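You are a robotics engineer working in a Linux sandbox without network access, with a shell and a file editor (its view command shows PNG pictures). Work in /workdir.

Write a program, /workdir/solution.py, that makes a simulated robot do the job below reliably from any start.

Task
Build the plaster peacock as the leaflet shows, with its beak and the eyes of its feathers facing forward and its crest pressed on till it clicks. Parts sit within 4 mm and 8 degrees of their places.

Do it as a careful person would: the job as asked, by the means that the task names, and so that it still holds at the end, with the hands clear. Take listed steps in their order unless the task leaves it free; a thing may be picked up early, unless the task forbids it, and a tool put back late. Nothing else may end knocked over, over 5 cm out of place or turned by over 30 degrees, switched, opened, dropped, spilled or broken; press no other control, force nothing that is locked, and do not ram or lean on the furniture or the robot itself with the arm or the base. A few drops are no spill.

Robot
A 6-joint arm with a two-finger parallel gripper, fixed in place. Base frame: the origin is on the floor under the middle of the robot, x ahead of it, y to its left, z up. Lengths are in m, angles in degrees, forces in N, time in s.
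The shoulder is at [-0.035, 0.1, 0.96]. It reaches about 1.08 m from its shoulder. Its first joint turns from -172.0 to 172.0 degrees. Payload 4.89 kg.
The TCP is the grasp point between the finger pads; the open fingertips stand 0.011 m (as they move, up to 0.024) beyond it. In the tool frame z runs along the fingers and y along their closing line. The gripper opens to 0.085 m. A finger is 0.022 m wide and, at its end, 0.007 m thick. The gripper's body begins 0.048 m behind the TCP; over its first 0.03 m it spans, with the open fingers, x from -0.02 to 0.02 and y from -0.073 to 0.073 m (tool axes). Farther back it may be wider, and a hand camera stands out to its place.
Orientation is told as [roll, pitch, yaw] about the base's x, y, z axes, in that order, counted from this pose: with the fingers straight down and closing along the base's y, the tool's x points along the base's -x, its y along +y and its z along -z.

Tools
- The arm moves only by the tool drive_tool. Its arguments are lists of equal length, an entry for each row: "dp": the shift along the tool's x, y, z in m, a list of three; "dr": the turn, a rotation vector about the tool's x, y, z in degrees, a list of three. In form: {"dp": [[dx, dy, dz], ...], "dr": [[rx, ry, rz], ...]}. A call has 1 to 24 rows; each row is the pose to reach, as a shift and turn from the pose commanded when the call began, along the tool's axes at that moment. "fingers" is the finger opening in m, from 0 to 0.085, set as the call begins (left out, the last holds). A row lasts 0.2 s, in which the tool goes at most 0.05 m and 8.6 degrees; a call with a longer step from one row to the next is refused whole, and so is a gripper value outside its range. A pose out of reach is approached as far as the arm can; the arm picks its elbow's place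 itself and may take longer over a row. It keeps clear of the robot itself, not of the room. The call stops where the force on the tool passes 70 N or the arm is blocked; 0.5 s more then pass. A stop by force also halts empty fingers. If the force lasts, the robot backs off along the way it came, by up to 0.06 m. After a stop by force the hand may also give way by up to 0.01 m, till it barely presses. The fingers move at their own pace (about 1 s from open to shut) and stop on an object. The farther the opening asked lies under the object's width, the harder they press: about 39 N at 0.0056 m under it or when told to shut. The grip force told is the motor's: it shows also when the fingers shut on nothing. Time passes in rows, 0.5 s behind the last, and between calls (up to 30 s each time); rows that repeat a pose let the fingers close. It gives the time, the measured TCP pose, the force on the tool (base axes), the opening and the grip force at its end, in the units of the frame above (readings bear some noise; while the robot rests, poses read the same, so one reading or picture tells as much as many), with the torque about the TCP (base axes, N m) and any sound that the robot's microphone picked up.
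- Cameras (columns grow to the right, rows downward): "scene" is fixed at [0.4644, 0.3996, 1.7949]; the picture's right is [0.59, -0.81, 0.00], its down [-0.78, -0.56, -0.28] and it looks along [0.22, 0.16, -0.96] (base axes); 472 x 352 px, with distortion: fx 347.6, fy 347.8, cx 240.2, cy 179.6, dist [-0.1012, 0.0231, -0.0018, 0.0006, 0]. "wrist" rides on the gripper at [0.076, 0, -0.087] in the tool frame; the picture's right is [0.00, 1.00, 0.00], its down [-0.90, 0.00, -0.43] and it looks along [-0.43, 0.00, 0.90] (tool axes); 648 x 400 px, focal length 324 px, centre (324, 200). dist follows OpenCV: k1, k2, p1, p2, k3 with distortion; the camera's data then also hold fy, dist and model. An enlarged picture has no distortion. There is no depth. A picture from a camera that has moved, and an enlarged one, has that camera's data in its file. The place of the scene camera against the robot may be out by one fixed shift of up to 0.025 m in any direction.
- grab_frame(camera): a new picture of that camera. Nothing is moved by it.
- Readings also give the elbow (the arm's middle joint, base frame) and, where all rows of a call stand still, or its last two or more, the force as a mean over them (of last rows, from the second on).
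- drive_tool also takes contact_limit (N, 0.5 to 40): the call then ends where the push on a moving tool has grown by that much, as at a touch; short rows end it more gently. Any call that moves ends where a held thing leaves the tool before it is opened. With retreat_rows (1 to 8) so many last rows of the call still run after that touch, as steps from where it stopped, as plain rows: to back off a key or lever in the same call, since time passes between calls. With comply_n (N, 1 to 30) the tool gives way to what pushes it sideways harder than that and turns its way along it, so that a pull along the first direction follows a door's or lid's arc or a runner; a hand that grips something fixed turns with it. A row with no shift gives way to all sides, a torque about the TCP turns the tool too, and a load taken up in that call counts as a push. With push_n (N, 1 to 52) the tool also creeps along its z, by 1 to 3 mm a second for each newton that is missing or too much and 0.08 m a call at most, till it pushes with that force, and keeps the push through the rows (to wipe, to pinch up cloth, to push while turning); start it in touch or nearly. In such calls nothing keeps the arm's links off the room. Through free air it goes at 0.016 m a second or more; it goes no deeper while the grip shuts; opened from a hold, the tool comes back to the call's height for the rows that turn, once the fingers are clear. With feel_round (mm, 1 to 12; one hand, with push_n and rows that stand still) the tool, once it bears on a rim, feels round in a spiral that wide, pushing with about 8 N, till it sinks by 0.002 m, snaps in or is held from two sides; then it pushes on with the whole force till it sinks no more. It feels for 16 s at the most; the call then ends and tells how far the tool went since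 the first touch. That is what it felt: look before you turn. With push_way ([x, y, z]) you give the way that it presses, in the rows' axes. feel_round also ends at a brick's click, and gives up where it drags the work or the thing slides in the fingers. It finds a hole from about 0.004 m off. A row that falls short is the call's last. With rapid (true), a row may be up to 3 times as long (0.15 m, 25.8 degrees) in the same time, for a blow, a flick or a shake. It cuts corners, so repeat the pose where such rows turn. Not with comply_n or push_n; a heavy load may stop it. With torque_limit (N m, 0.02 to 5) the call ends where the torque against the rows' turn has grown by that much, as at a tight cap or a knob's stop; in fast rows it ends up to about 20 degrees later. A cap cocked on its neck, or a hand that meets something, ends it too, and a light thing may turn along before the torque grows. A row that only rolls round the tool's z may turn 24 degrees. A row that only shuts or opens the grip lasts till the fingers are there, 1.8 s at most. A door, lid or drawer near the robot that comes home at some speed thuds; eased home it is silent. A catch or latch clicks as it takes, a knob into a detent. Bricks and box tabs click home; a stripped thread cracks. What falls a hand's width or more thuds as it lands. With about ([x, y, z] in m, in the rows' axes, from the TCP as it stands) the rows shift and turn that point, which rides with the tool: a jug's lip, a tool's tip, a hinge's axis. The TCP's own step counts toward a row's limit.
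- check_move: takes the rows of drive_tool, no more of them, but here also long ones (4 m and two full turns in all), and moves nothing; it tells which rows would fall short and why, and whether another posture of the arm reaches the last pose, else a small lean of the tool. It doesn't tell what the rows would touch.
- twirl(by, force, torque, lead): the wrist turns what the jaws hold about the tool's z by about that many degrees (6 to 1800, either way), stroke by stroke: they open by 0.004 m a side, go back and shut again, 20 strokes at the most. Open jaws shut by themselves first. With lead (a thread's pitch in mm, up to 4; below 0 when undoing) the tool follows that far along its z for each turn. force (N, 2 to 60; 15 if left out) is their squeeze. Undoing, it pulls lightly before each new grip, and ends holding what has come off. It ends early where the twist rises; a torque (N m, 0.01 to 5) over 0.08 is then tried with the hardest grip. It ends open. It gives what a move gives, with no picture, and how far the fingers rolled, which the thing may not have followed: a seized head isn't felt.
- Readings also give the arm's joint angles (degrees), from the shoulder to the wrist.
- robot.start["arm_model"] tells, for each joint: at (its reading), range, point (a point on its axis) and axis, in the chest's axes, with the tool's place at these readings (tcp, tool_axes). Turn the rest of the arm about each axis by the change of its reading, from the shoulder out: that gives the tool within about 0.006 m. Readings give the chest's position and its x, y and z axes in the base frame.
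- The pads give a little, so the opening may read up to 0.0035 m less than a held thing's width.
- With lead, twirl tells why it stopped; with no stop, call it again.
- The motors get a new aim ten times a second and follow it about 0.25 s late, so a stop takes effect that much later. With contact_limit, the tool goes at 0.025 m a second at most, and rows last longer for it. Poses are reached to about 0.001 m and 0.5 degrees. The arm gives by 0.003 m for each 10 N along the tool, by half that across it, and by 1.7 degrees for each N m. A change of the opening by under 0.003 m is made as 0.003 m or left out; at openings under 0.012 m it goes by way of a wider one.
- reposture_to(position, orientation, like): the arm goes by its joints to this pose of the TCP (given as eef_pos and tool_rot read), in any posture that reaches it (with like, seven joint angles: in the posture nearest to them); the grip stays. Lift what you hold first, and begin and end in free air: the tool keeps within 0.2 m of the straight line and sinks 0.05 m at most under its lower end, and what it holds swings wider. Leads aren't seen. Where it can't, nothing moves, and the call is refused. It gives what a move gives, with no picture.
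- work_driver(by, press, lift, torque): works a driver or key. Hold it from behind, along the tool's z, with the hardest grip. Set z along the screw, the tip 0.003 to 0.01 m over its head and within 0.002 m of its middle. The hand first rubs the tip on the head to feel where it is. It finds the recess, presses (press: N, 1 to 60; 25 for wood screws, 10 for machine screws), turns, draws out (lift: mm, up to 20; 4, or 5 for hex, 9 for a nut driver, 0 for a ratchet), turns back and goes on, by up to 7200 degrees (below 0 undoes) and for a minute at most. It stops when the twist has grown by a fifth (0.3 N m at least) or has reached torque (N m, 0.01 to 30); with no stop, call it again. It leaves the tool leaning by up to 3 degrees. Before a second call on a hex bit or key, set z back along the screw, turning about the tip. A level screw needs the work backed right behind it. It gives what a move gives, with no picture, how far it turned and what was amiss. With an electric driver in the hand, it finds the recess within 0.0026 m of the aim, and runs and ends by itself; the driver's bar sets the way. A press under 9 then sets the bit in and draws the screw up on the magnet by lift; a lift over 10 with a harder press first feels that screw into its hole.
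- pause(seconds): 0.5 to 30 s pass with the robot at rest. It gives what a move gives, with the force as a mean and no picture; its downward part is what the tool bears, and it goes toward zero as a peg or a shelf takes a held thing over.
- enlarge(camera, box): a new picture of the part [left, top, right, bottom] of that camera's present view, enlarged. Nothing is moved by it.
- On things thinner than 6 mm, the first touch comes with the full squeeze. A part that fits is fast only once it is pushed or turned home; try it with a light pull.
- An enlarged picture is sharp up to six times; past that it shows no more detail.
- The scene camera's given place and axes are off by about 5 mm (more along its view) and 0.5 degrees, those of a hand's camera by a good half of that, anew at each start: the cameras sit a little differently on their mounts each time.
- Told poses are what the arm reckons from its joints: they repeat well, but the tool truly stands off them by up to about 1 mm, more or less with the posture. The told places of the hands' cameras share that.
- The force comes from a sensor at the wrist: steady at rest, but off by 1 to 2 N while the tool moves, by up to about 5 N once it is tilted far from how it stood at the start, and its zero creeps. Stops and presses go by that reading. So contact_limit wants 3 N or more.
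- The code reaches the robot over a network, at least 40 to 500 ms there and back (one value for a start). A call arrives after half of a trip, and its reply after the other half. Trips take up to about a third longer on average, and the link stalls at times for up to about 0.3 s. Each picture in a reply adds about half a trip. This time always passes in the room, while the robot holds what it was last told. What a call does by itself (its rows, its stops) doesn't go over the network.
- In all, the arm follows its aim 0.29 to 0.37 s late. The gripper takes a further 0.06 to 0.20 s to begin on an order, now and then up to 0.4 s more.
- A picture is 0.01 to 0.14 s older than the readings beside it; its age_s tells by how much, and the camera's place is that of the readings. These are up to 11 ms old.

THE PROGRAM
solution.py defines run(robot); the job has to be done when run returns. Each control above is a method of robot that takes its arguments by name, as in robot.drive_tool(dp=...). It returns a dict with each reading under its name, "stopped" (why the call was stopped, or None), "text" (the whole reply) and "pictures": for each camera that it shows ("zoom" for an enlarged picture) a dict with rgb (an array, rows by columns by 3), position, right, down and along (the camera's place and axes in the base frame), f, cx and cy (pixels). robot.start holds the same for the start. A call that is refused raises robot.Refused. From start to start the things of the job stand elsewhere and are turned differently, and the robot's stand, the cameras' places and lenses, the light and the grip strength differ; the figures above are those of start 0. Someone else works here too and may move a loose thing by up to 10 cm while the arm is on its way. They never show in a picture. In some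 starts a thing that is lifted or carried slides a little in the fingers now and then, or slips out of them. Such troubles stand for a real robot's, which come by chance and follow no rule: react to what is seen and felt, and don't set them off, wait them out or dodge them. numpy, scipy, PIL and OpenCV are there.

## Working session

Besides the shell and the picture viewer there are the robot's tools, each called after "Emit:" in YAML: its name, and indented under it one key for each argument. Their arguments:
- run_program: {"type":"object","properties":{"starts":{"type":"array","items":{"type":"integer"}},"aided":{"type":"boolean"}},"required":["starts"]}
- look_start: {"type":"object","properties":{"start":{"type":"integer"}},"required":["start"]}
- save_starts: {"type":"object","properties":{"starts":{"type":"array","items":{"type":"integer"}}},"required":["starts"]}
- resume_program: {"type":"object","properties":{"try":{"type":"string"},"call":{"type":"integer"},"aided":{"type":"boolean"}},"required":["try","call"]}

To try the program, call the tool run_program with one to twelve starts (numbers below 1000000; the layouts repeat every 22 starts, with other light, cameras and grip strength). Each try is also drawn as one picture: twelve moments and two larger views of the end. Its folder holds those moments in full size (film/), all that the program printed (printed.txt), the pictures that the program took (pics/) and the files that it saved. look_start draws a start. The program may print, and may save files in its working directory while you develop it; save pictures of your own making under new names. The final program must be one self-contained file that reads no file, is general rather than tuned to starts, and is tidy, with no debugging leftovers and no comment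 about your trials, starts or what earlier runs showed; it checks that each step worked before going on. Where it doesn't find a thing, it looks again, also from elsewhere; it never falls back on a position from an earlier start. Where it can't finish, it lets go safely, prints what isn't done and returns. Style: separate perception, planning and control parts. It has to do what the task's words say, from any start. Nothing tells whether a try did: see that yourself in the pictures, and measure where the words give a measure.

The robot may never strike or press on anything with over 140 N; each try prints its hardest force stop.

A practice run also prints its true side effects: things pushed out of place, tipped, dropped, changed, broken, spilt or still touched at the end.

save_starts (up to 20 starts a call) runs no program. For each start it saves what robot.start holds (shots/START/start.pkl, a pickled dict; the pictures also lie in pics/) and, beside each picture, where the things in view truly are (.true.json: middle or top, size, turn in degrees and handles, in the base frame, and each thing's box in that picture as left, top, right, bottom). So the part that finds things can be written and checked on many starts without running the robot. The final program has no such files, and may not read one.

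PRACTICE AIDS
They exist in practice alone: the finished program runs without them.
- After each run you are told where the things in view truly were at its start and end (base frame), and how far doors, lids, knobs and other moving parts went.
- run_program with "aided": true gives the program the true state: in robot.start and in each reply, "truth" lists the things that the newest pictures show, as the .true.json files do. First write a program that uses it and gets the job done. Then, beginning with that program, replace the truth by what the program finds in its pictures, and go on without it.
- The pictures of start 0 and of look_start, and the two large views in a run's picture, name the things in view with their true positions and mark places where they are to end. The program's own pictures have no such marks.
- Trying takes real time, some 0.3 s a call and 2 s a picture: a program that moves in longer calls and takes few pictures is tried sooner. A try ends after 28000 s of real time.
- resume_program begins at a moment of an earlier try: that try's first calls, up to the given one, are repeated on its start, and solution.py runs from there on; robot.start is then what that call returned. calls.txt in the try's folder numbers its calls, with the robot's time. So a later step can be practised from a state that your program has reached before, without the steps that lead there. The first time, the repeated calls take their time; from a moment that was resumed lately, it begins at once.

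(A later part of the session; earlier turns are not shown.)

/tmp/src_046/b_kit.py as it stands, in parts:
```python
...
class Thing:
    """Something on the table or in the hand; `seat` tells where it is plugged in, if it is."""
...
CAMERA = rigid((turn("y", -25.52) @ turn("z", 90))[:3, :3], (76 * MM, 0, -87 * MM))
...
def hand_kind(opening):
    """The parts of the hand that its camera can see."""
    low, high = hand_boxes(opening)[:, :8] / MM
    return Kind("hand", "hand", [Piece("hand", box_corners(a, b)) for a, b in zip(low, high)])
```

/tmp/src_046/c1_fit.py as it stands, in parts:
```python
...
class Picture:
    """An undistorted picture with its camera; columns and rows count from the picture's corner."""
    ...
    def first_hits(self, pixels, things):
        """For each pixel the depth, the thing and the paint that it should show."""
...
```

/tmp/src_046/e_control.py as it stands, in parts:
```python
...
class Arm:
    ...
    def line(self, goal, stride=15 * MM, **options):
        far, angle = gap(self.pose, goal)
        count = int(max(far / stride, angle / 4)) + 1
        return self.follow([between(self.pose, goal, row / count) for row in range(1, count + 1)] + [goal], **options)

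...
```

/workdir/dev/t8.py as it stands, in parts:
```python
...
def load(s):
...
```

View /workdir/m0.png

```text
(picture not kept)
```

```bash
cd /workdir && cat src/c1_fit.py
```

```text
# ============================================================================
# Perception: pictures, paints, and fitting a model's edges to a picture
# ============================================================================

# Hue, its tolerance and the least saturation of the coloured paints.
HUES = {"blue": (222, 22, 0.33), "green": (113, 41, 0.33), "teal": (177, 24, 0.28), "pink": (336, 20, 0.3),
        "purple": (277, 36, 0.2), "yellow": (47, 16, 0.64), "gold": (44, 24, 0.6)}


def ramp(value, middle, width):
    return np.clip((value - middle) / width + 0.5, 0, 1)


def likeness(paint, hsv):
    """How much colours look like a paint: 0 to 1, or a relative brightness for the plain paints."""
    hue, saturation, value = hsv[..., 0], hsv[..., 1], hsv[..., 2]
    if paint == "dark":
        return -np.log(value + 0.06)
    if paint == "wood":
        return 2.5 * np.log(value + 0.06)
    if paint == "stud":
        return saturation * np.cos(np.radians(hue - 25))
    if paint == "white":
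        return 0.6 * np.log(value + 0.06) - 3.5 * np.minimum(saturation, 0.45)
    middle, tolerance, least = HUES[paint]
    like = ramp(-abs((hue - middle + 180) % 360 - 180), -tolerance, 10) * ramp(saturation, least, 0.14)
    like *= ramp(value, 0.07, 0.04)
    if paint == "yellow":
        like = np.maximum(like, ramp(-abs(hue - 60), -15, 6) * ramp(saturation, 0.45, 0.1) * ramp(value, 0.15, 0.1))
    if paint in ("gold", "yellow"):
        glint = ramp(value, 0.8, 0.08) * ramp(-abs(hue - 58), -13, 6) * ramp(saturation, 0.2, 0.1)
        like = np.maximum(like, glint)
    if paint == "gold":
        like = np.maximum(like, ramp(value, 0.82, 0.06) * ramp(-saturation, -0.22, 0.1))
    return like


def shows_paint(paint, hsv):
    if paint == "white":
        return (hsv[..., 1] < 0.27) & (hsv[..., 2] > 0.22)
    return likeness(paint, hsv) > (1.2 if paint == "dark" else 0.5)


def told_camera(data):
    axes = np.array([data["right"], data["down"], data["along"]]).T
    return rigid(Rotation.from_matrix(axes).as_matrix(), data["position"])


class Picture:
    """An undistorted picture with its camera; columns and rows count from the picture's corner."""

    def __init__(self, data, told, correction=np.eye(4), hand=None):
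        self.told, self.camera = told, told @ correction
        self.f, self.centre = data["f"], np.array([data["cx"], data["cy"]])
        self.rgb = cv2.GaussianBlur(np.asarray(data["rgb"], np.float32) / 255, (0, 0), 0.7)
        self.size = np.array(self.rgb.shape[1::-1])
        self.hand, self.load = [hand] if hand else [], {}

    def with_hand(self, things):
        """The things and the hand; what it held is put where it was when the picture was taken."""
        return [self.load.get(thing, thing) for thing in things] + self.hand

    def project(self, points, camera=None):
        local = moved(inverse(self.camera if camera is None else camera), points)
        return self.centre + self.f * local[..., :2] / np.maximum(local[..., 2:], 0.01)

    def rays(self, pixels):
        flat = (pixels - self.centre) / self.f
        return unit(np.concatenate([flat, np.ones(flat.shape[:-1] + (1,))], -1)) @ self.camera[:3, :3].T

    def on_level(self, pixels, height):
        """Where the pixels' rays meet a level plane."""
        rays = self.rays(pixels)
        return self.camera[:3, 3] + rays * (height - self.camera[2, 3]) / np.minimum(rays[..., 2:], -1e-3)

    def shows(self, pixels, border=0):
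        return ((pixels >= border) & (pixels < self.size - border)).all(-1)

    def pixels_per_metre(self, point):
        return self.f / np.linalg.norm(point - self.camera[:3, 3])

    def colours(self, pixels):
        at = (pixels - 0.5).astype(np.float32)
        return cv2.remap(self.rgb, at[..., 0], at[..., 1], cv2.INTER_LINEAR, borderMode=cv2.BORDER_REPLICATE)

    def mask(self, paint):
        """Where a coloured paint shows without glare."""
        hsv = cv2.cvtColor(self.rgb, cv2.COLOR_RGB2HSV)
        return shows_paint(paint, hsv) & (hsv[..., 1] > (0.45 if paint == "gold" else 0.1))

    def first_hits(self, pixels, things):
        """For each pixel the depth, the thing and the paint that it should show."""
        rays = self.rays(pixels)
        depths = np.full(len(rays), np.inf)
        owners, paints = np.full(len(rays), None), np.full(len(rays), "", "U8")
        for thing in things:
            back = inverse(thing.pose)
            origin, local = moved(back, self.camera[:3, 3]), rays @ back[:3, :3].T
            for piece in thing.kind.pieces:
                here = piece.ray_depths(origin, local)
                nearer = here < depths
                depths[nearer], owners[nearer], paints[nearer] = here[nearer], thing, piece.paint
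        return depths, owners, paints


class Edges:
    """The edges that a thing should show in a picture, and where they are found within `reach` metres."""

    def __init__(self, thing, picture, others, reach):
        self.picture, self.height = picture, thing.kind.corners[-1, 2]
        self.scale = picture.pixels_per_metre(thing.middle)
        self._predict(thing, others, reach)
        self.found, self.seen = self.pixels.copy(), np.zeros(len(self.pixels), bool)
        if len(self.pixels):
            self._search(np.maximum(reach * self.scale + self.slacks, 2.5))

    def _predict(self, thing, others, reach):
        picture, rows = self.picture, []
        self.across, sideways = np.zeros(3), np.zeros(2)
        spacing = max(3.0, thing.kind.radius * self.scale / 28)
        eye = moved(inverse(thing.pose), picture.camera[:3, 3])
        for piece in thing.kind.pieces:
            if not piece.traced or (piece.printed and (piece.radius < reach or piece.edge_on(eye))):
                continue
            flat = picture.project(moved(thing.pose, piece.points))
            order = cv2.convexHull(flat.astype(np.float32), returnPoints=False).ravel()
            a, b = order, np.roll(order, -1)
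            lengths = np.linalg.norm(flat[b] - flat[a], axis=1) + 1e-9
            ends = np.cumsum(lengths)
            count = int(np.clip(ends[-1] / spacing, 4, 400))
            along = (np.arange(count) + 0.5) * ends[-1] / count
            side = np.searchsorted(ends, along)
            share = 1 - (ends[side] - along)[:, None] / lengths[side, None]
            normals = ((flat[b] - flat[a])[side] / lengths[side, None])[:, ::-1] * [1, -1]
            row = (piece.points[a[side]] * (1 - share) + piece.points[b[side]] * share, normals,
                   np.full(count, piece.paint, "U8"), np.full(count, piece.slack))
            if piece.edge_on(eye):  # The rounded ends of a blade fade into glare.
                faces = picture.project(moved(thing.pose, [piece.centre, piece.centre + piece.across * MM]))
                self.across, sideways = thing.pose[:3, :3] @ piece.across, unit(faces[1] - faces[0])
                row = [column[abs(normals @ sideways) > 0.97] for column in row]
            rows.append(row)
        points, normals, paints, slacks = (np.concatenate(column) for column in zip(*rows))
        world = moved(thing.pose, points)
        pixels = picture.project(world)
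        own = np.linalg.norm(world - picture.camera[:3, 3], axis=1)
        probes = np.concatenate([pixels + normals * offset for offset in (-0.8, 0.8, 3.0, 2.5 * MM * self.scale)])
        things = [thing] + picture.with_hand(other for other in others if other is not thing)
        depths, owners, met = (column.reshape(4, -1) for column in picture.first_hits(probes, things))
        in_front = (owners != thing) & (depths < own - 3 * MM)
        covered = in_front[1] | in_front[2] | (in_front[3] & (met[3] != "hand"))
        keep = (picture.shows(pixels, 4) & (owners[0] == thing) & (met[0] == paints) & ~covered
                & (met[1] != paints) & (met[2] != paints))
        self.points, self.normals, self.paints = points[keep], normals[keep], paints[keep]
        self.pixels, self.slacks, self.places = pixels[keep], slacks[keep] * self.scale, world[keep]
        self.flanks = abs(self.normals @ sideways) > 0.7

    def _search(self, reaches):
        offsets = np.arange(-np.ceil(reaches.max()) - 3, np.ceil(reaches.max()) + 3.1, 0.5)
        line = self.pixels[:, None] + offsets[None, :, None] * self.normals[:, None]
        sideways = self.normals[:, None, ::-1] * [1, -1]
        profile = np.mean([self.picture.colours(line + k * sideways) for k in (-1, 0, 1)], axis=0)
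        hsv = cv2.cvtColor(profile, cv2.COLOR_RGB2HSV)
        like = np.zeros(profile.shape[:2])
        for paint in set(self.paints):
            like[self.paints == paint] = likeness(paint, hsv[self.paints == paint])
        inner = offsets[3:-3]
        fall = like[:, :-6] - like[:, 6:]
        slope = np.linalg.norm(profile[:, 2:-4] - profile[:, 4:-2], axis=2)
        contrast = np.linalg.norm(profile[:, :-6] - profile[:, 6:], axis=2)
        fall[(abs(inner) > reaches[:, None] + 2) | (contrast < 0.05)] = 0
        score = np.clip(fall, 0, 1) * np.sqrt(slope) * np.exp(-0.5 * (inner / reaches[:, None]) ** 2)
        best = score.argmax(1)
        near = abs(inner - inner[best, None]) < 1.1
        best = np.where(near, slope, 0).argmax(1)
        near = abs(inner - inner[best, None]) < 1.1
        weights = near * (slope + 1e-6) ** 2
        self.found = self.pixels + self.normals * ((weights @ inner) / weights.sum(1))[:, None]
        self.seen = np.where(near, fall, 0).max(1) > 0.35

    def misses(self, pose, camera=None):
        """By how many pixels the model at this pose misses each edge that was found.

        The flanks of a blade that is seen edge-on tell only of shifts across it.
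        """
        shifts = moved(pose, self.points) - self.places
        shifts[self.flanks] = np.outer(shifts[self.flanks] @ self.across, self.across)
        return ((self.picture.project(self.places + shifts, camera) - self.found) * self.normals).sum(1)[self.seen]

    def residuals(self, pose, camera, reach, swells=(0.0,)):
        """Weighted misses; by `swells`, from its foot to its top, the thing looks bigger than its model."""
        swell = np.interp(self.points[self.seen, 2], np.linspace(0, self.height, len(swells)), swells)
        noise = np.hypot(0.4, 0.1 * MM * self.scale) + 3 * self.slacks[self.seen]
        width = np.maximum(1.5 * noise, reach * self.scale / 3)
        misses = self.misses(pose, camera) + swell * self.scale
        softened = np.sign(misses) * width * np.sqrt(np.log1p((misses / width) ** 2))
        return softened / noise / np.sqrt(max(1.0, len(misses) / 40))

    def counts(self, pose):
        """The numbers of a Match."""
        matched = abs(self.misses(pose)) < np.hypot(1.0, 0.45 * MM * self.scale) + self.slacks[self.seen]
        return matched.sum(), len(self.points), (matched & (self.points[self.seen, 2] < 0.1 * MM)).sum()


class Match(namedtuple("Match", "found expected at_foot")):
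    """How many edge points were found where the model expects them, and how many of these lie at its lower end."""

    @property
    def share(self):
        return self.found / max(self.expected, 20)

    @property
    def evidence(self):
        return 2 * self.found - self.expected


def fit(thing, pictures, others, spread, reaches=(4 * MM, 2 * MM, 1 * MM, 0.6 * MM), pivot=None):
    """Moves the thing to where the pictures show it; tells how many of its edges agree with them.

    `spread` tells how far it may be off along and about the axes of the `pivot` frame.
    """
    start, step = thing.pose, np.zeros(10)
    pivot = start if pivot is None else pivot
    rest = inverse(pivot) @ start
    for reach in reaches:
        edges = [Edges(thing, picture, others, reach) for picture in pictures]

        def residuals(x):
            pose = pivot @ twist(x[:6] * spread) @ rest
            return np.concatenate([x] + [e.residuals(pose, None, reach, x[6:] * 0.2 * MM) for e in edges])

        step = least_squares(residuals, step, max_nfev=12, xtol=1e-4, ftol=1e-4).x
        thing.pose = pivot @ twist(step[:6] * spread) @ rest
    return Match(*np.sum([e.counts(thing.pose) for e in edges], axis=0))


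def calibrate(plinth, pictures, others):
    """Finds the hand camera's error on its mount from pictures of the plinth; returns the correction."""
    spread = np.array([20 * MM, 20 * MM, 10 * MM, 0.05, 0.05, 5, 3 * MM, 3 * MM, 4 * MM, 0.4, 0.4, 0.4])
    start, step = plinth.pose, np.zeros(12)
    for reach in np.array([24, 18, 12, 8, 5, 3, 2, 1, 1]) * MM:
        edges = [Edges(plinth, picture, others, reach) for picture in pictures]

        def residuals(x):
            pose, correction = start @ twist((x * spread)[:6]), twist((x * spread)[6:])
            return np.concatenate([3 * x] + [e.residuals(pose, e.picture.told @ correction, max(reach, 2 * MM))
                                             for e in edges])

        step = least_squares(residuals, step, max_nfev=15).x
        plinth.pose, correction = start @ twist((step * spread)[:6]), twist((step * spread)[6:])
        for picture in pictures:
            picture.camera = picture.told @ correction
    return correction
```

```bash
cd /workdir && cat > dev/hues.py <<'E'
import sys,glob,cv2,numpy as np,os
import matplotlib
E
cat > dev/hues.py <<'E'
import sys,glob,cv2,numpy as np,os
runs=[r for p in sys.argv[1:] for r in sorted(glob.glob(f'runs/{p}*'))]
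rows=[]
for r in runs:
    H=np.zeros(120)
    for f in sorted(glob.glob(r+'/pics/*zoom.png'))[::2]:
        hsv=cv2.cvtColor(cv2.GaussianBlur(cv2.imread(f)[...,::-1].astype(np.float32)/255,(0,0),.7),cv2.COLOR_RGB2HSV)
        m=(hsv[...,1]>.3)&(hsv[...,2]>.12)
        m=cv2.erode(m.astype(np.uint8),np.ones((5,5)))>0
        H+=np.histogram(hsv[...,0][m],120,(0,360))[0]
    row=np.zeros((26,1440+120,3),np.uint8)+255
    for i,h in enumerate(H):
        v=int(np.clip((np.log10(h+1)-2.5)/4,0,1)*25)
        col=cv2.cvtColor(np.float32([[[i*3+1.5,.9,.8]]]),cv2.COLOR_HSV2BGR)[0,0]*255
        if v: row[26-v:,120+i*12:120+i*12+11]=col
    cv2.putText(row,r[5:].replace('_start',' '),(2,18),0,.5,(0,0,0),1);rows.append(row)
im=np.vstack(rows)
for h in range(0,360,20):
    cv2.line(im,(120+h*4,0),(120+h*4,len(im)),(160,160,160),1);cv2.putText(im,str(h),(122+h*4,10),0,.4,(0,0,0),1)
cv2.imwrite('m1.png',im)
E
python dev/hues.py 045 047 048; python - <<'E'
import cv2,numpy as np
for n in (290,291,297,300,302,305,308,311,321,343):
    im=cv2.imread(f'/workdir/runs/048_start1032/pics/{n}_zoom.png')[...,::-1].astype(np.float32)/255
    hsv=cv2.cvtColor(im,cv2.COLOR_RGB2HSV);m=(hsv[...,0]>280)&(hsv[...,1]>.2)&(hsv[...,2]>.3)
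    m=cv2.erode(m.astype(np.uint8),np.ones((3,3)))>0
    print(n,m.sum(),'hue',np.percentile(hsv[m][:,0],[5,25,50,75,95]).round(),'sat',np.percentile(hsv[m][:,1],[5,50,95]).round(2),'val',np.percentile(hsv[m][:,2],[5,50,95]).round(2))
E
```

```text
290 1919 hue [304. 310. 315. 319. 324.] sat [0.46 0.54 0.6 ] val [0.67 0.94 1.  ]
291 5492 hue [305. 312. 315. 319. 324.] sat [0.47 0.55 0.6 ] val [0.64 0.91 1.  ]
297 5523 hue [310. 313. 315. 317. 320.] sat [0.47 0.57 0.6 ] val [0.38 0.9  1.  ]
300 4353 hue [307. 310. 312. 316. 324.] sat [0.4  0.53 0.6 ] val [0.4  0.91 0.95]
302 5699 hue [303. 308. 310. 314. 318.] sat [0.45 0.53 0.59] val [0.38 0.99 1.  ]
305 9884 hue [302. 306. 308. 314. 318.] sat [0.42 0.5  0.6 ] val [0.37 0.99 1.  ]
308 11001 hue [304. 307. 308. 314. 318.] sat [0.42 0.5  0.61] val [0.37 0.95 0.98]
311 12273 hue [316. 318. 319. 321. 330.] sat [0.46 0.58 0.62] val [0.45 0.67 0.8 ]
321 14513 hue [316. 317. 318. 320. 325.] sat [0.47 0.58 0.61] val [0.64 0.77 0.87]
343 8974 hue [305. 306. 308. 314. 318.] sat [0.43 0.5  0.6 ] val [0.38 0.97 1.  ]
```

View /workdir/m1.png

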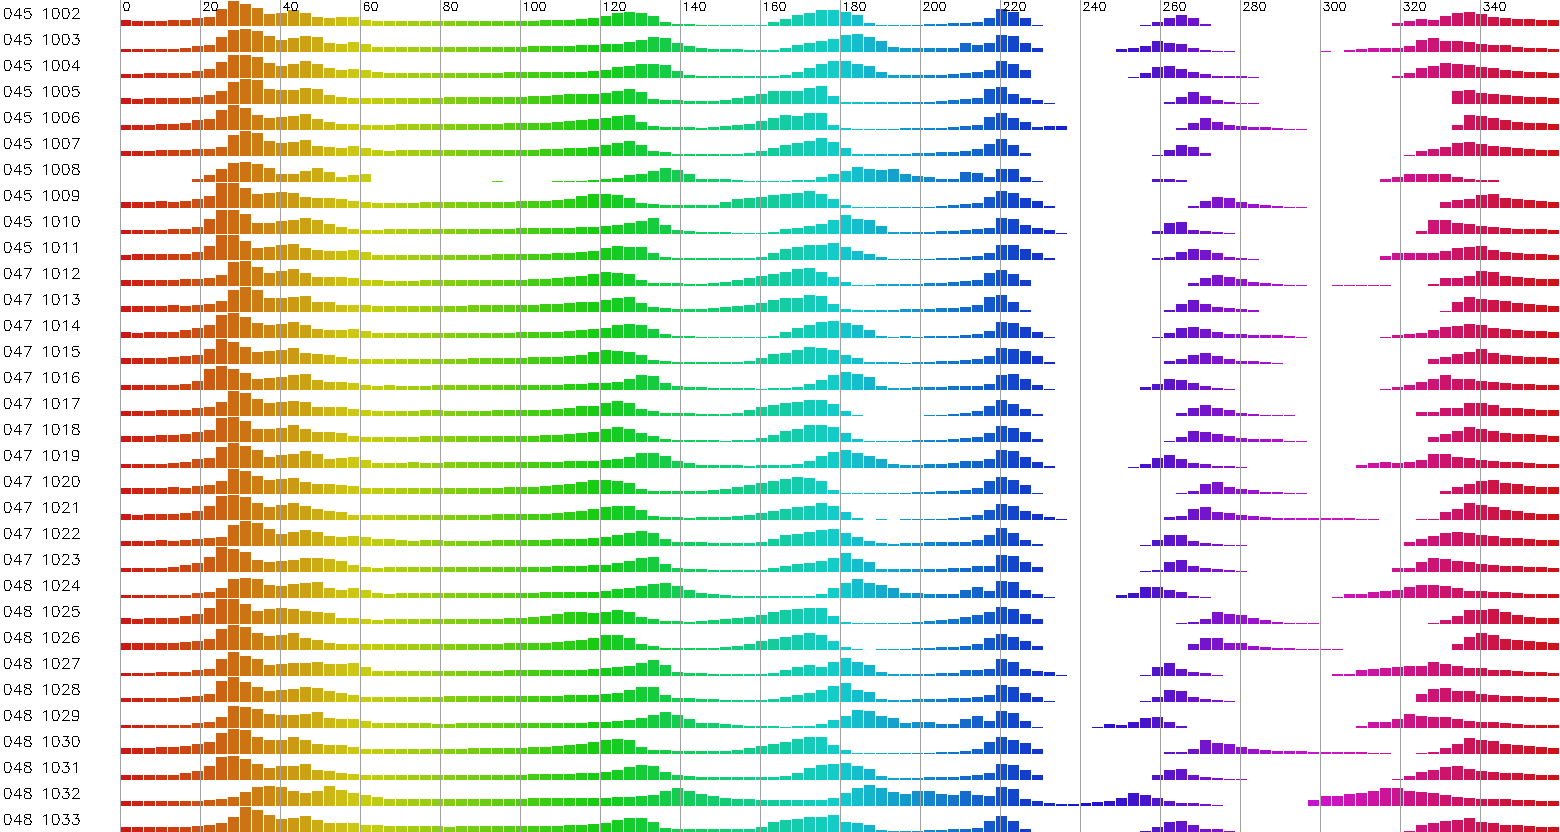

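```bash
cd /workdir && cat src/e_control.py; sed -n 1,140p src/c3_find.py; cat dev/load.py
```

```text
# ============================================================================
# Control: the arm, the fingers and the hand's camera
# ============================================================================

SQUEEZE = 3.3 * MM
HOLDING, FIRM = 4.0, 12.0


class Arm:
    """Moves the tool. Rows are counted from the measured pose, so each call also takes up what the last one lacked."""

    def __init__(self, robot):
        self.robot, self.correction, self.clicked = robot, np.eye(4), False
        self.note(robot.start)
        self.mount = inverse(self.pose) @ told_camera(robot.start["pictures"]["wrist"])

    def note(self, reply):
        axes = Rotation.from_euler("xyz", reply["tool_rot"], degrees=True).as_matrix() * (-1, 1, -1)
        self.pose, self.width = rigid(axes, reply["eef_pos"]), reply["gripper_width"]
        self.squeeze, self.force = reply["finger_force"], np.array(reply.get("mean force", reply["force"]))
        self.clicked |= bool(re.search("heard:.*(snap|click)", reply["text"]))
        return reply["stopped"]

    def follow(self, poses, **options):
        """Runs through the poses, a row for each; returns why it was stopped, or None."""
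        for first in range(0, len(poses), 22):
            steps = np.array([untwist(inverse(self.pose) @ pose) for pose in poses[first:first + 22]])
            try:
                reply = self.robot.drive_tool(dp=steps[:, :3].tolist(), dr=steps[:, 3:].tolist(), **options)
            except self.robot.Refused as refusal:
                raise Trouble(f"a move was refused: {refusal}") from refusal
            if stopped := self.note(reply):
                return stopped
        return None

    def line(self, goal, stride=15 * MM, **options):
        far, angle = gap(self.pose, goal)
        count = int(max(far / stride, angle / 4)) + 1
        return self.follow([between(self.pose, goal, row / count) for row in range(1, count + 1)] + [goal], **options)

    def sweep(self, postures):
        """Goes by the joints through the postures, halting at each."""
        for posture in postures:
            start = posture_at(self.pose)
            if abs(posture - start).max() < 0.5:
                continue
            rows = joint_rows(start, posture, 36 * MM)
            rows = [(start + rows[0]) / 2, *rows[:-1], posture - (rows[0] - start) / 3, posture, posture]
            stopped = self.follow([tool_at(joints) for joints in rows])
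            if not stopped and gap(self.pose, tool_at(posture))[0] > 4 * MM:
                stopped = self.line(tool_at(posture))
            if stopped:
                raise Trouble(f"the arm was held up: {stopped}")
            if gap(self.pose, tool_at(posture))[0] > 10 * MM:
                raise NoWay("the arm fell short of a pose")

    def fingers(self, opening):
        self.note(self.robot.drive_tool(dp=[[0, 0, 0]] * 2, dr=[[0, 0, 0]] * 2, fingers=opening))

    def open_to(self, opening):
        if abs(opening - self.width) > 3 * MM:
            self.fingers(opening)

    def pinch(self, width):
        """Grips gently enough for plaster; the fingers are told to shut only where they are too weak for that."""
        for opening in (width - SQUEEZE, width - 2 * SQUEEZE):
            self.fingers(opening)
            if self.squeeze > FIRM:
                return
        if self.width > opening + SQUEEZE:
            self.fingers(width + 3 * SQUEEZE)
            self.fingers(0.0)

    def picture(self, points=None, box=(0, 0, 648, 400)):
        """A picture of the hand's camera, enlarged to the points if some are given."""
        if points is not None:
            local = moved(inverse(self.pose @ self.mount @ self.correction), points)
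            flat = np.clip((324, 200) + 324 * local[:, :2] / np.maximum(local[:, 2:], 0.02), 0, (648, 400))
            half = np.clip(((np.ptp(flat, axis=0) + 12) / (648, 400)).max(), 1 / 6, 1) * np.array([324, 200])
            middle = np.clip((flat.min(0) + flat.max(0)) / 2, half, (648, 400) - half)
            box = (*(middle - half), *(middle + half))
        data = self.robot.enlarge(camera="wrist", box=[int(round(edge)) for edge in box])["pictures"]["zoom"]
        hand = Thing(hand_kind(round(self.width, 3)), self.pose)
        return Picture(data, self.pose @ self.mount, self.correction, hand)


# ============================================================================
# Perception: finding things in pictures
# ============================================================================

Blob = namedtuple("Blob", "pixel area")


def silhouettes(picture, things, paints=None):
    """Where the things should show, with a narrow border; with `paints` only these pieces and the printed leaflet."""
    mask = np.zeros(picture.size[::-1], np.uint8)
    for thing in picture.with_hand(things):
        border = min(int(6 * MM * picture.pixels_per_metre(thing.middle)) + 2, 24)
        for piece in thing.kind.pieces:
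            points = moved(thing.pose, piece.points)
            ahead = moved(inverse(picture.camera), points)[:, 2].mean() > 0.01
            if ahead and (paints is None or piece.paint in paints or thing.kind is LEAFLET):
                outline = cv2.convexHull(picture.project(points).astype(np.int32))
                cv2.fillConvexPoly(mask, outline, 1)
                cv2.polylines(mask, [outline], True, 1, border)
    return mask > 0


def strange_blobs(picture, paint, things):
    """Patches of a paint that none of the things accounts for, the largest first."""
    mask = (picture.mask(paint) & ~silhouettes(picture, things, HUES)).astype(np.uint8)
    mask = cv2.morphologyEx(mask, cv2.MORPH_OPEN, np.ones((2, 2), np.uint8), anchor=(0, 0))
    _, _, stats, centres = cv2.connectedComponentsWithStats(mask)
    blobs = [Blob(centre + 1.5, area) for centre, area in zip(centres[1:], stats[1:, cv2.CC_STAT_AREA]) if area > 11]
    return sorted(blobs, key=lambda blob: -blob.area)


def sightings(picture, kind, world):
    """Points over the table where a patch of paint could be a thing of this kind, the likeliest first."""
    found = []
    for blob in strange_blobs(picture, kind.paint, world.things):
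        point = picture.on_level(blob.pixel, world.level + kind.painted_centre[2] / 2)
        share = blob.area / picture.pixels_per_metre(point) ** 2 / kind.painted_area
        if 0.2 < share < 4 and world.table.look_up(world.table.outline, point) and picture.shows(blob.pixel, 8):
            found.append((abs(math.log(share)), point))
    return [point for _, point in sorted(found, key=lambda pair: pair[0])]


class Patch:
    """A coarse grid of pixels round a point, for comparing guesses at a thing with what the picture shows."""

    def __init__(self, picture, kind, point, others):
        self.picture, self.kind = picture, kind
        middle, half = picture.project(point), 1.25 * kind.radius * picture.pixels_per_metre(point)
        grid = np.linspace(-half, half, 44)
        pixels = middle + np.stack(np.meshgrid(grid, grid), -1).reshape(-1, 2)
        pixels = pixels[picture.shows(pixels)]
        self.pixels, self.depths = pixels, picture.first_hits(pixels, picture.with_hand(others))[0]
        hsv = cv2.cvtColor(picture.colours(pixels[None]), cv2.COLOR_RGB2HSV)[0]
        self.seen = {piece.paint: shows_paint(piece.paint, hsv) for piece in kind.pieces}
        cells, free = tuple(pixels.astype(int).T[::-1]), ~silhouettes(picture, others, HUES)
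        painted = np.any([picture.mask(paint) for paint in self.seen if paint in HUES], axis=0)
        painted = cv2.morphologyEx(painted.astype(np.uint8), cv2.MORPH_CLOSE, np.ones((5, 5), np.uint8))
        labels = cv2.connectedComponents(painted * free)[1][cells] * picture.mask(kind.paint)[cells]
        votes = np.bincount(labels, (labels > 0) / (np.sum((pixels - middle) ** 2, axis=1) / half ** 2 + 0.03), 2)
        self.free, self.own = free[cells], labels == max(votes.argmax(), 1)

    def paints(self, pose):
        depths, _, paints = self.picture.first_hits(self.pixels, [Thing(self.kind, pose)])
        return np.where(depths < self.depths, paints, "")

    def centres(self, pose):
        """The middles of the paint as the thing at this pose would show it and as the picture has it, or None."""
        drawn = (self.paints(pose) == self.kind.paint) & self.free
        return [self.pixels[mask].mean(0) for mask in (drawn, self.own)] if drawn.any() and self.own.any() else None

    def centred(self, pose):
        """The pose shifted on its level till its paint lies where the picture has it."""
        centres = self.centres(pose)
        if not centres:
            return pose
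        here, there = self.picture.on_level(np.array(centres), moved(pose, self.kind.painted_centre)[2])
        return rigid(position=there - here) @ pose

    def counts(self, pose):
        """In how many pixels the thing at this pose shows as the picture has it, and of how many."""
        paints = self.paints(pose)
        plain = (paints != "") & (paints != self.kind.paint) & ~self.seen[self.kind.paint]
        exact = np.any([(paints == paint) & seen for paint, seen in self.seen.items()], axis=0)
        return exact.sum() + 0.6 * (plain & ~exact).sum(), ((paints != "") | self.own).sum()


Guess = namedtuple("Guess", "agreement match thing method")


class Search:
    """Tries guesses at a thing that shows round a point in one or more pictures."""

    def __init__(self, kind, pictures, point, others):
        self.kind, self.pictures, self.others, self.tried = kind, pictures, others, []
        self.patches = [Patch(picture, kind, point, others) for picture in pictures]

    def agreement(self, pose):
        good, count = np.sum([patch.counts(pose) for patch in self.patches], axis=0)
        return good / max(count, 1)

    def centred(self, pose):
        """The pose shifted in space till its paint lies where all pictures have it."""
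        middle, sights = moved(pose, self.kind.painted_centre), []
        for patch in self.patches:
            if centres := patch.centres(pose):
                sights.append((patch.picture, patch.picture.project(middle) + centres[1] - centres[0]))
        return rigid(position=meeting_point(sights, middle) - middle) @ pose

    def likeliest(self, poses, count):
        """The poses that agree best, each unlike the others."""
        chosen = []
        for pose in sorted(poses, key=self.agreement, reverse=True):
            if len(chosen) < count and all(gap(pose, other)[1] > 40 for other in chosen):
                chosen.append(pose)
        return chosen

    def climb(self, pose):
        """Turns a pose by ever smaller steps toward the best agreement."""
        middle = rigid(position=self.kind.painted_centre)
        for angle, axis in itertools.product((14, 9, 5), "xyz"):
            turned = [self.centred(pose @ middle @ turn(axis, side * angle) @ inverse(middle)) for side in (-1, 1)]
            pose = max([pose] + turned, key=self.agreement)
        return pose

    def refine(self, pose, method, doubt=0.0):
        thing = Thing(self.kind, pose)
        match = method(thing, self.pictures, self.others)
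        self.tried.append(Guess(self.agreement(thing.pose) - doubt, match, thing, method))

    def best(self):
        most = max(20, *(guess.match.expected for guess in self.tried))
        return max(self.tried, key=lambda guess: guess.agreement + guess.match.evidence / most / 3)

    def verdict(self):
        """The best guess and its score from 0 to 1; a feather that is only seen edge-on may face either way."""
        agreement, match, thing, _ = self.best()
        facing = max(abs(unit(picture.camera[:3, 3] - thing.middle) @ thing.pose[:3, 1]) for picture in self.pictures)
        return thing, 0.0 if self.kind.name == "feather" and facing < 0.2 else (agreement + match.share) / 2
import glob,pickle,sys,time,os
for _f in sorted(glob.glob('/workdir/src/*.py')): exec(compile(open(_f).read(),_f,'exec'))
np.set_printoptions(precision=2,suppress=True,linewidth=170)
sys.path.insert(0,'/workdir');from mont import mont
SC=np.array([1e3]*3+[1]*3)
```

```bash
cd /workdir && python - <<'E'
import glob,cv2,numpy as np,os
ims=[]
for r in ['048_start1032','048_start1029','048_start1024','048_start1025','045_start1009','047_start1020','047_start1015','048_start1028']:
    fs=sorted(glob.glob(f'runs/{r}/pics/*zoom.png'),key=lambda f:int(os.path.basename(f).split('_')[0]))
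    row=[cv2.resize(cv2.imread(f),(250,155),interpolation=cv2.INTER_AREA) for f in [fs[0],fs[1],fs[3],fs[5],fs[7],fs[-2]]]
    row=np.hstack(row);cv2.putText(row,r,(3,14),0,.5,(0,255,255),1);ims.append(row)
cv2.imwrite('m0.png',np.vstack(ims))
E
```

```text
(no output)
```

View /workdir/m0.png

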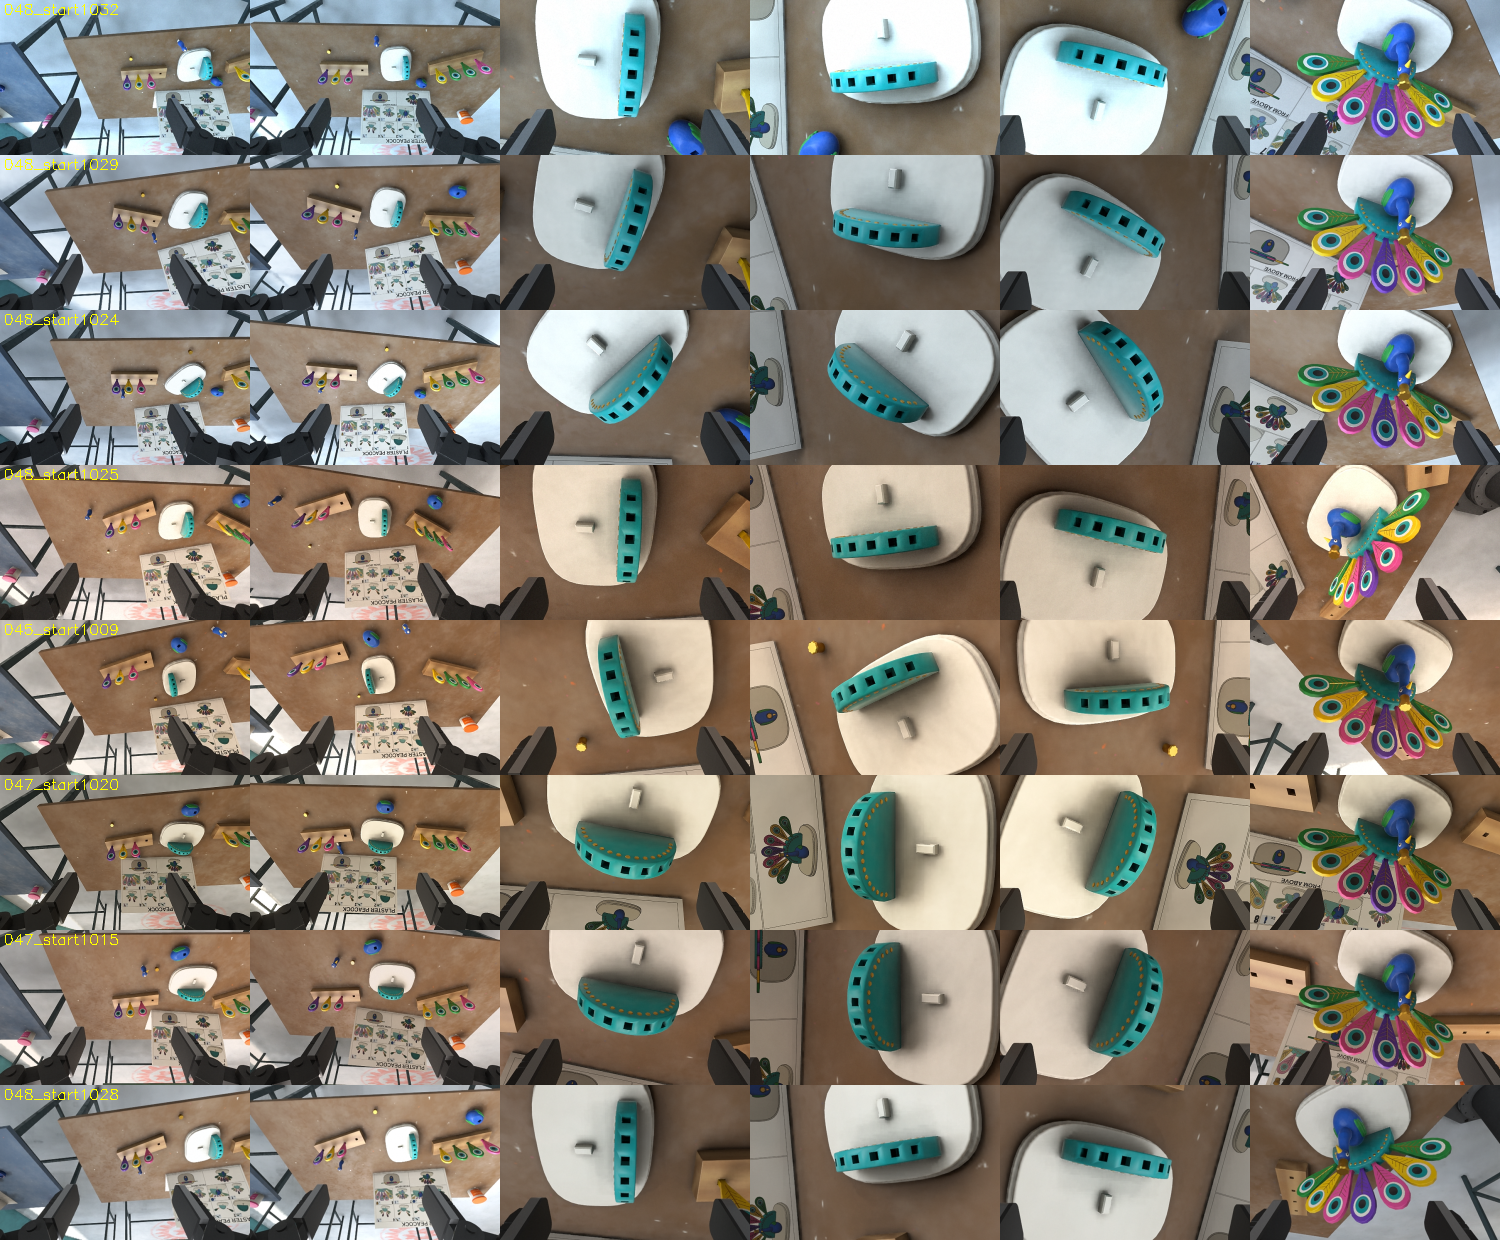

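```bash
cd /workdir && cat > dev/cast.py <<'E'
exec(open('/workdir/dev/load.py').read())
from multiprocessing import Pool
runs=[r for p in sys.argv[1:] for r in sorted(glob.glob(f'runs/{p}*'))]
hand=Thing(hand_kind(.085),np.eye(4))
def finger_mask():
    p=Picture(dict(rgb=np.zeros((400,648,3)),f=324,cx=324,cy=200),CAMERA)
    px=np.stack(np.meshgrid(np.arange(648),np.arange(400)),-1).reshape(-1,2)+.5
    return np.isfinite(p.first_hits(px,[hand])[0]).reshape(400,648)
M=finger_mask()
def cast(f):
    im=cv2.GaussianBlur(cv2.imread(f)[...,::-1].astype(np.float32)/255,(0,0),.7)
    if im.shape[:2]!=M.shape: im=cv2.resize(im,M.shape[::-1])
    c=im[M];v=c.max(1);c=c[v<np.percentile(v,60)]
    m=c.mean(0);return np.log(m[0]/m[1]),np.log(m[2]/m[1]),m[1]
def one(r):
    fs=sorted(glob.glob(r+'/pics/*zoom.png'),key=lambda f:int(os.path.basename(f).split('_')[0]))
    if len(fs)<50: return None
    cols=[]
    for f in fs[::3]:
        im=cv2.GaussianBlur(cv2.imread(f)[...,::-1].astype(np.float32)/255,(0,0),.7);hsv=cv2.cvtColor(im,cv2.COLOR_RGB2HSV)
        m=cv2.erode(((hsv[...,1]>.25)&(hsv[...,2]>.12)).astype(np.uint8),np.ones((5,5)))>0
        cols.append(im[m][::17])
    return r,cast(r+'/pics/000_wrist.png'),cast(fs[0]),cast(fs[1]),np.vstack(cols)
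with Pool(4) as P: R=[x for x in P.map(one,runs) if x]
pickle.dump(R,open('/tmp/cast.pkl','wb'))
def peak(c,a,b):
    h=cv2.cvtColor(c[None],cv2.COLOR_RGB2HSV)[0];m=(h[:,0]>a)&(h[:,0]<b);return np.median(h[m,0])
for r,a,b,c,cols in sorted(R,key=lambda x:x[1][0]-x[1][1]):
    print(r[5:],np.array(a),np.array(b),np.array(c),'pink %.0f purple %.0f teal %.0f green %.0f table %.0f'%tuple(peak(cols,*q) for q in ((298,356),(243,296),(155,205),(100,152),(10,40))))
im=cv2.imread(runs[0]+'/pics/000_wrist.png');im[M]//=2;im[M,2]+=90;cv2.imwrite('m1.png',im)
E
export OMP_NUM_THREADS=1; nproc; python dev/cast.py 045 047 048 044
```

```text
1
048_start1032 [-0.16  0.1   0.19] [-0.19  0.12  0.2 ] [-0.17  0.11  0.21] pink 318 purple 255 teal 188 green 139 table 36
048_start1029 [-0.09  0.08  0.13] [-0.13  0.09  0.2 ] [-0.09  0.08  0.21] pink 325 purple 258 teal 186 green 136 table 30
045_start1008 [-0.09  0.07  0.14] [-0.09  0.08  0.19] [-0.08  0.08  0.18] pink 330 purple 263 teal 185 green 137 table 30
048_start1024 [-0.08  0.07  0.13] [-0.1   0.09  0.15] [-0.1   0.09  0.18] pink 327 purple 258 teal 185 green 135 table 30
044_start292 [-0.09  0.04  0.15] [-0.09  0.04  0.19] [-0.09  0.04  0.2 ] pink 331 purple 260 teal 181 green 132 table 32
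044_start297 [-0.04  0.05  0.16] [-0.06  0.05  0.21] [-0.06  0.05  0.2 ] pink 327 purple 262 teal 184 green 134 table 27
047_start1019 [-0.03  0.02  0.18] [-0.05  0.04  0.19] [-0.04  0.03  0.2 ] pink 330 purple 262 teal 182 green 132 table 29
045_start1003 [-0.03  0.01  0.15] [-0.06  0.04  0.2 ] [-0.07  0.03  0.18] pink 330 purple 261 teal 184 green 134 table 30
045_start1004 [-0.03  0.01  0.17] [-0.06  0.02  0.21] [-0.04  0.01  0.24] pink 333 purple 262 teal 180 green 131 table 30
048_start1027 [-0.02  0.02  0.21] [-0.06  0.02  0.2 ] [-0.05  0.03  0.25] pink 329 purple 262 teal 182 green 133 table 29
048_start1033 [-0.05 -0.03  0.14] [-0.05 -0.04  0.16] [-0.04 -0.04  0.16] pink 337 purple 266 teal 175 green 128 table 32
048_start1031 [-0.01  0.01  0.15] [-0.03  0.01  0.18] [-0.02  0.01  0.17] pink 333 purple 265 teal 180 green 130 table 28
047_start1016 [0.02 0.03 0.14] [0.   0.03 0.15] [-0.    0.04  0.15] pink 332 purple 265 teal 182 green 131 table 25
044_start295 [-0.   -0.    0.14] [-0.02  0.01  0.16] [-0.02  0.    0.14] pink 334 purple 266 teal 180 green 129 table 28
044_start296 [-0.01 -0.02  0.18] [-0.03 -0.02  0.21] [-0.02 -0.02  0.22] pink 336 purple 265 teal 178 green 129 table 30
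047_start1022 [-0.03 -0.04  0.12] [-0.06 -0.01  0.15] [-0.05 -0.02  0.16] pink 334 purple 264 teal 177 green 129 table 32
045_start1010 [-0.   -0.02  0.15] [-0.03  0.02  0.16] [-0.01  0.01  0.15] pink 331 purple 264 teal 182 green 132 table 27
044_start290 [ 0.01 -0.03  0.15] [-0.02  0.01  0.18] [-0.01  0.01  0.16] pink 334 purple 265 teal 181 green 131 table 26
048_start1028 [ 0.02 -0.02  0.17] [-0.04  0.01  0.22] [-0.03  0.01  0.24] pink 331 purple 264 teal 181 green 132 table 28
045_start1007 [-0.02 -0.06  0.12] [-0.01 -0.06  0.18] [-0.01 -0.06  0.18] pink 336 purple 266 teal 175 green 126 table 31
045_start1002 [-0.02 -0.07  0.15] [-0.03 -0.02  0.17] [-0.02 -0.03  0.15] pink 337 purple 266 teal 177 green 127 table 29
044_start294 [ 0.05 -0.02  0.15] [0.   0.02 0.16] [0.   0.02 0.16] pink 337 purple 268 teal 180 green 126 table 25
047_start1023 [ 0.04 -0.04  0.17] [-0.07  0.03  0.22] [-0.04  0.01  0.23] pink 332 purple 264 teal 182 green 132 table 27
044_start288 [ 0.06 -0.04  0.14] [ 0.03 -0.01  0.17] [ 0.04 -0.01  0.19] pink 338 purple 269 teal 177 green 126 table 26
045_start1011 [ 0.05 -0.04  0.18] [ 0.01 -0.01  0.21] [ 0.02 -0.01  0.23] pink 339 purple 270 teal 176 green 125 table 27
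045_start1005 [ 0.02 -0.09  0.14] [-0.   -0.09  0.14] [ 0.01 -0.08  0.17] pink 338 purple 270 teal 174 green 126 table 32
047_start1014 [ 0.06 -0.05  0.2 ] [-0.   -0.01  0.21] [ 0.02 -0.02  0.21] pink 337 purple 268 teal 178 green 126 table 28
044_start263 [ 0.05 -0.06  0.21] [ 0.03 -0.06  0.23] [ 0.05 -0.06  0.25] pink 341 purple 273 teal 173 green 122 table 28
044_start286 [ 0.03 -0.08  0.15] [ 0.02 -0.05  0.18] [ 0.02 -0.05  0.18] pink 339 purple 270 teal 175 green 126 table 29
048_start1026 [ 0.04 -0.07  0.14] [ 0.06 -0.1   0.19] [ 0.07 -0.1   0.2 ] pink 341 purple 274 teal 172 green 123 table 29
047_start1021 [ 0.05 -0.07  0.1 ] [ 0.03 -0.05  0.14] [ 0.04 -0.06  0.12] pink 339 purple 272 teal 175 green 124 table 28
047_start1018 [ 0.06 -0.07  0.13] [ 0.02 -0.05  0.17] [ 0.03 -0.05  0.18] pink 339 purple 270 teal 174 green 124 table 28
047_start1012 [ 0.04 -0.1   0.15] [ 0.03 -0.1   0.2 ] [ 0.04 -0.1   0.22] pink 342 purple 275 teal 171 green 122 table 30
047_start1017 [ 0.06 -0.09  0.14] [ 0.02 -0.07  0.17] [ 0.04 -0.07  0.17] pink 339 purple 271 teal 174 green 124 table 29
047_start1013 [ 0.04 -0.13  0.12] [-0.   -0.09  0.15] [ 0.01 -0.1   0.17] pink 339 purple 269 teal 173 green 125 table 31
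047_start1015 [ 0.09 -0.09  0.15] [ 0.04 -0.06  0.18] [ 0.05 -0.05  0.16] pink 341 purple 273 teal 173 green 122 table 26
044_start293 [ 0.09 -0.1   0.15] [ 0.04 -0.08  0.2 ] [ 0.05 -0.08  0.21] pink 340 purple 272 teal 173 green 123 table 28
048_start1025 [ 0.1  -0.09  0.17] [ 0.07 -0.08  0.19] [ 0.08 -0.08  0.17] pink 342 purple 277 teal 173 green 120 table 27
047_start1020 [ 0.03 -0.17  0.13] [ 0.05 -0.11  0.15] [ 0.05 -0.12  0.17] pink 343 purple 274 teal 170 green 120 table 29
045_start1006 [ 0.09 -0.13  0.16] [ 0.02 -0.09  0.17] [ 0.05 -0.1   0.19] pink 339 purple 272 teal 173 green 125 table 29
045_start1009 [ 0.1  -0.12  0.13] [ 0.08 -0.1   0.17] [ 0.08 -0.1   0.19] pink 342 purple 276 teal 171 green 120 table 27
044_start291 [ 0.08 -0.14  0.2 ] [-0.01 -0.1   0.26] [ 0.05 -0.12  0.26] pink 341 purple 272 teal 171 green 122 table 31
048_start1030 [ 0.09 -0.14  0.18] [ 0.02 -0.09  0.22] [ 0.07 -0.1   0.22] pink 340 purple 275 teal 173 green 124 table 29
044_start287 [ 0.11 -0.13  0.13] [-0.03 -0.03  0.2 ] [ 0.04 -0.06  0.21] pink 336 purple 268 teal 177 green 126 table 27
```

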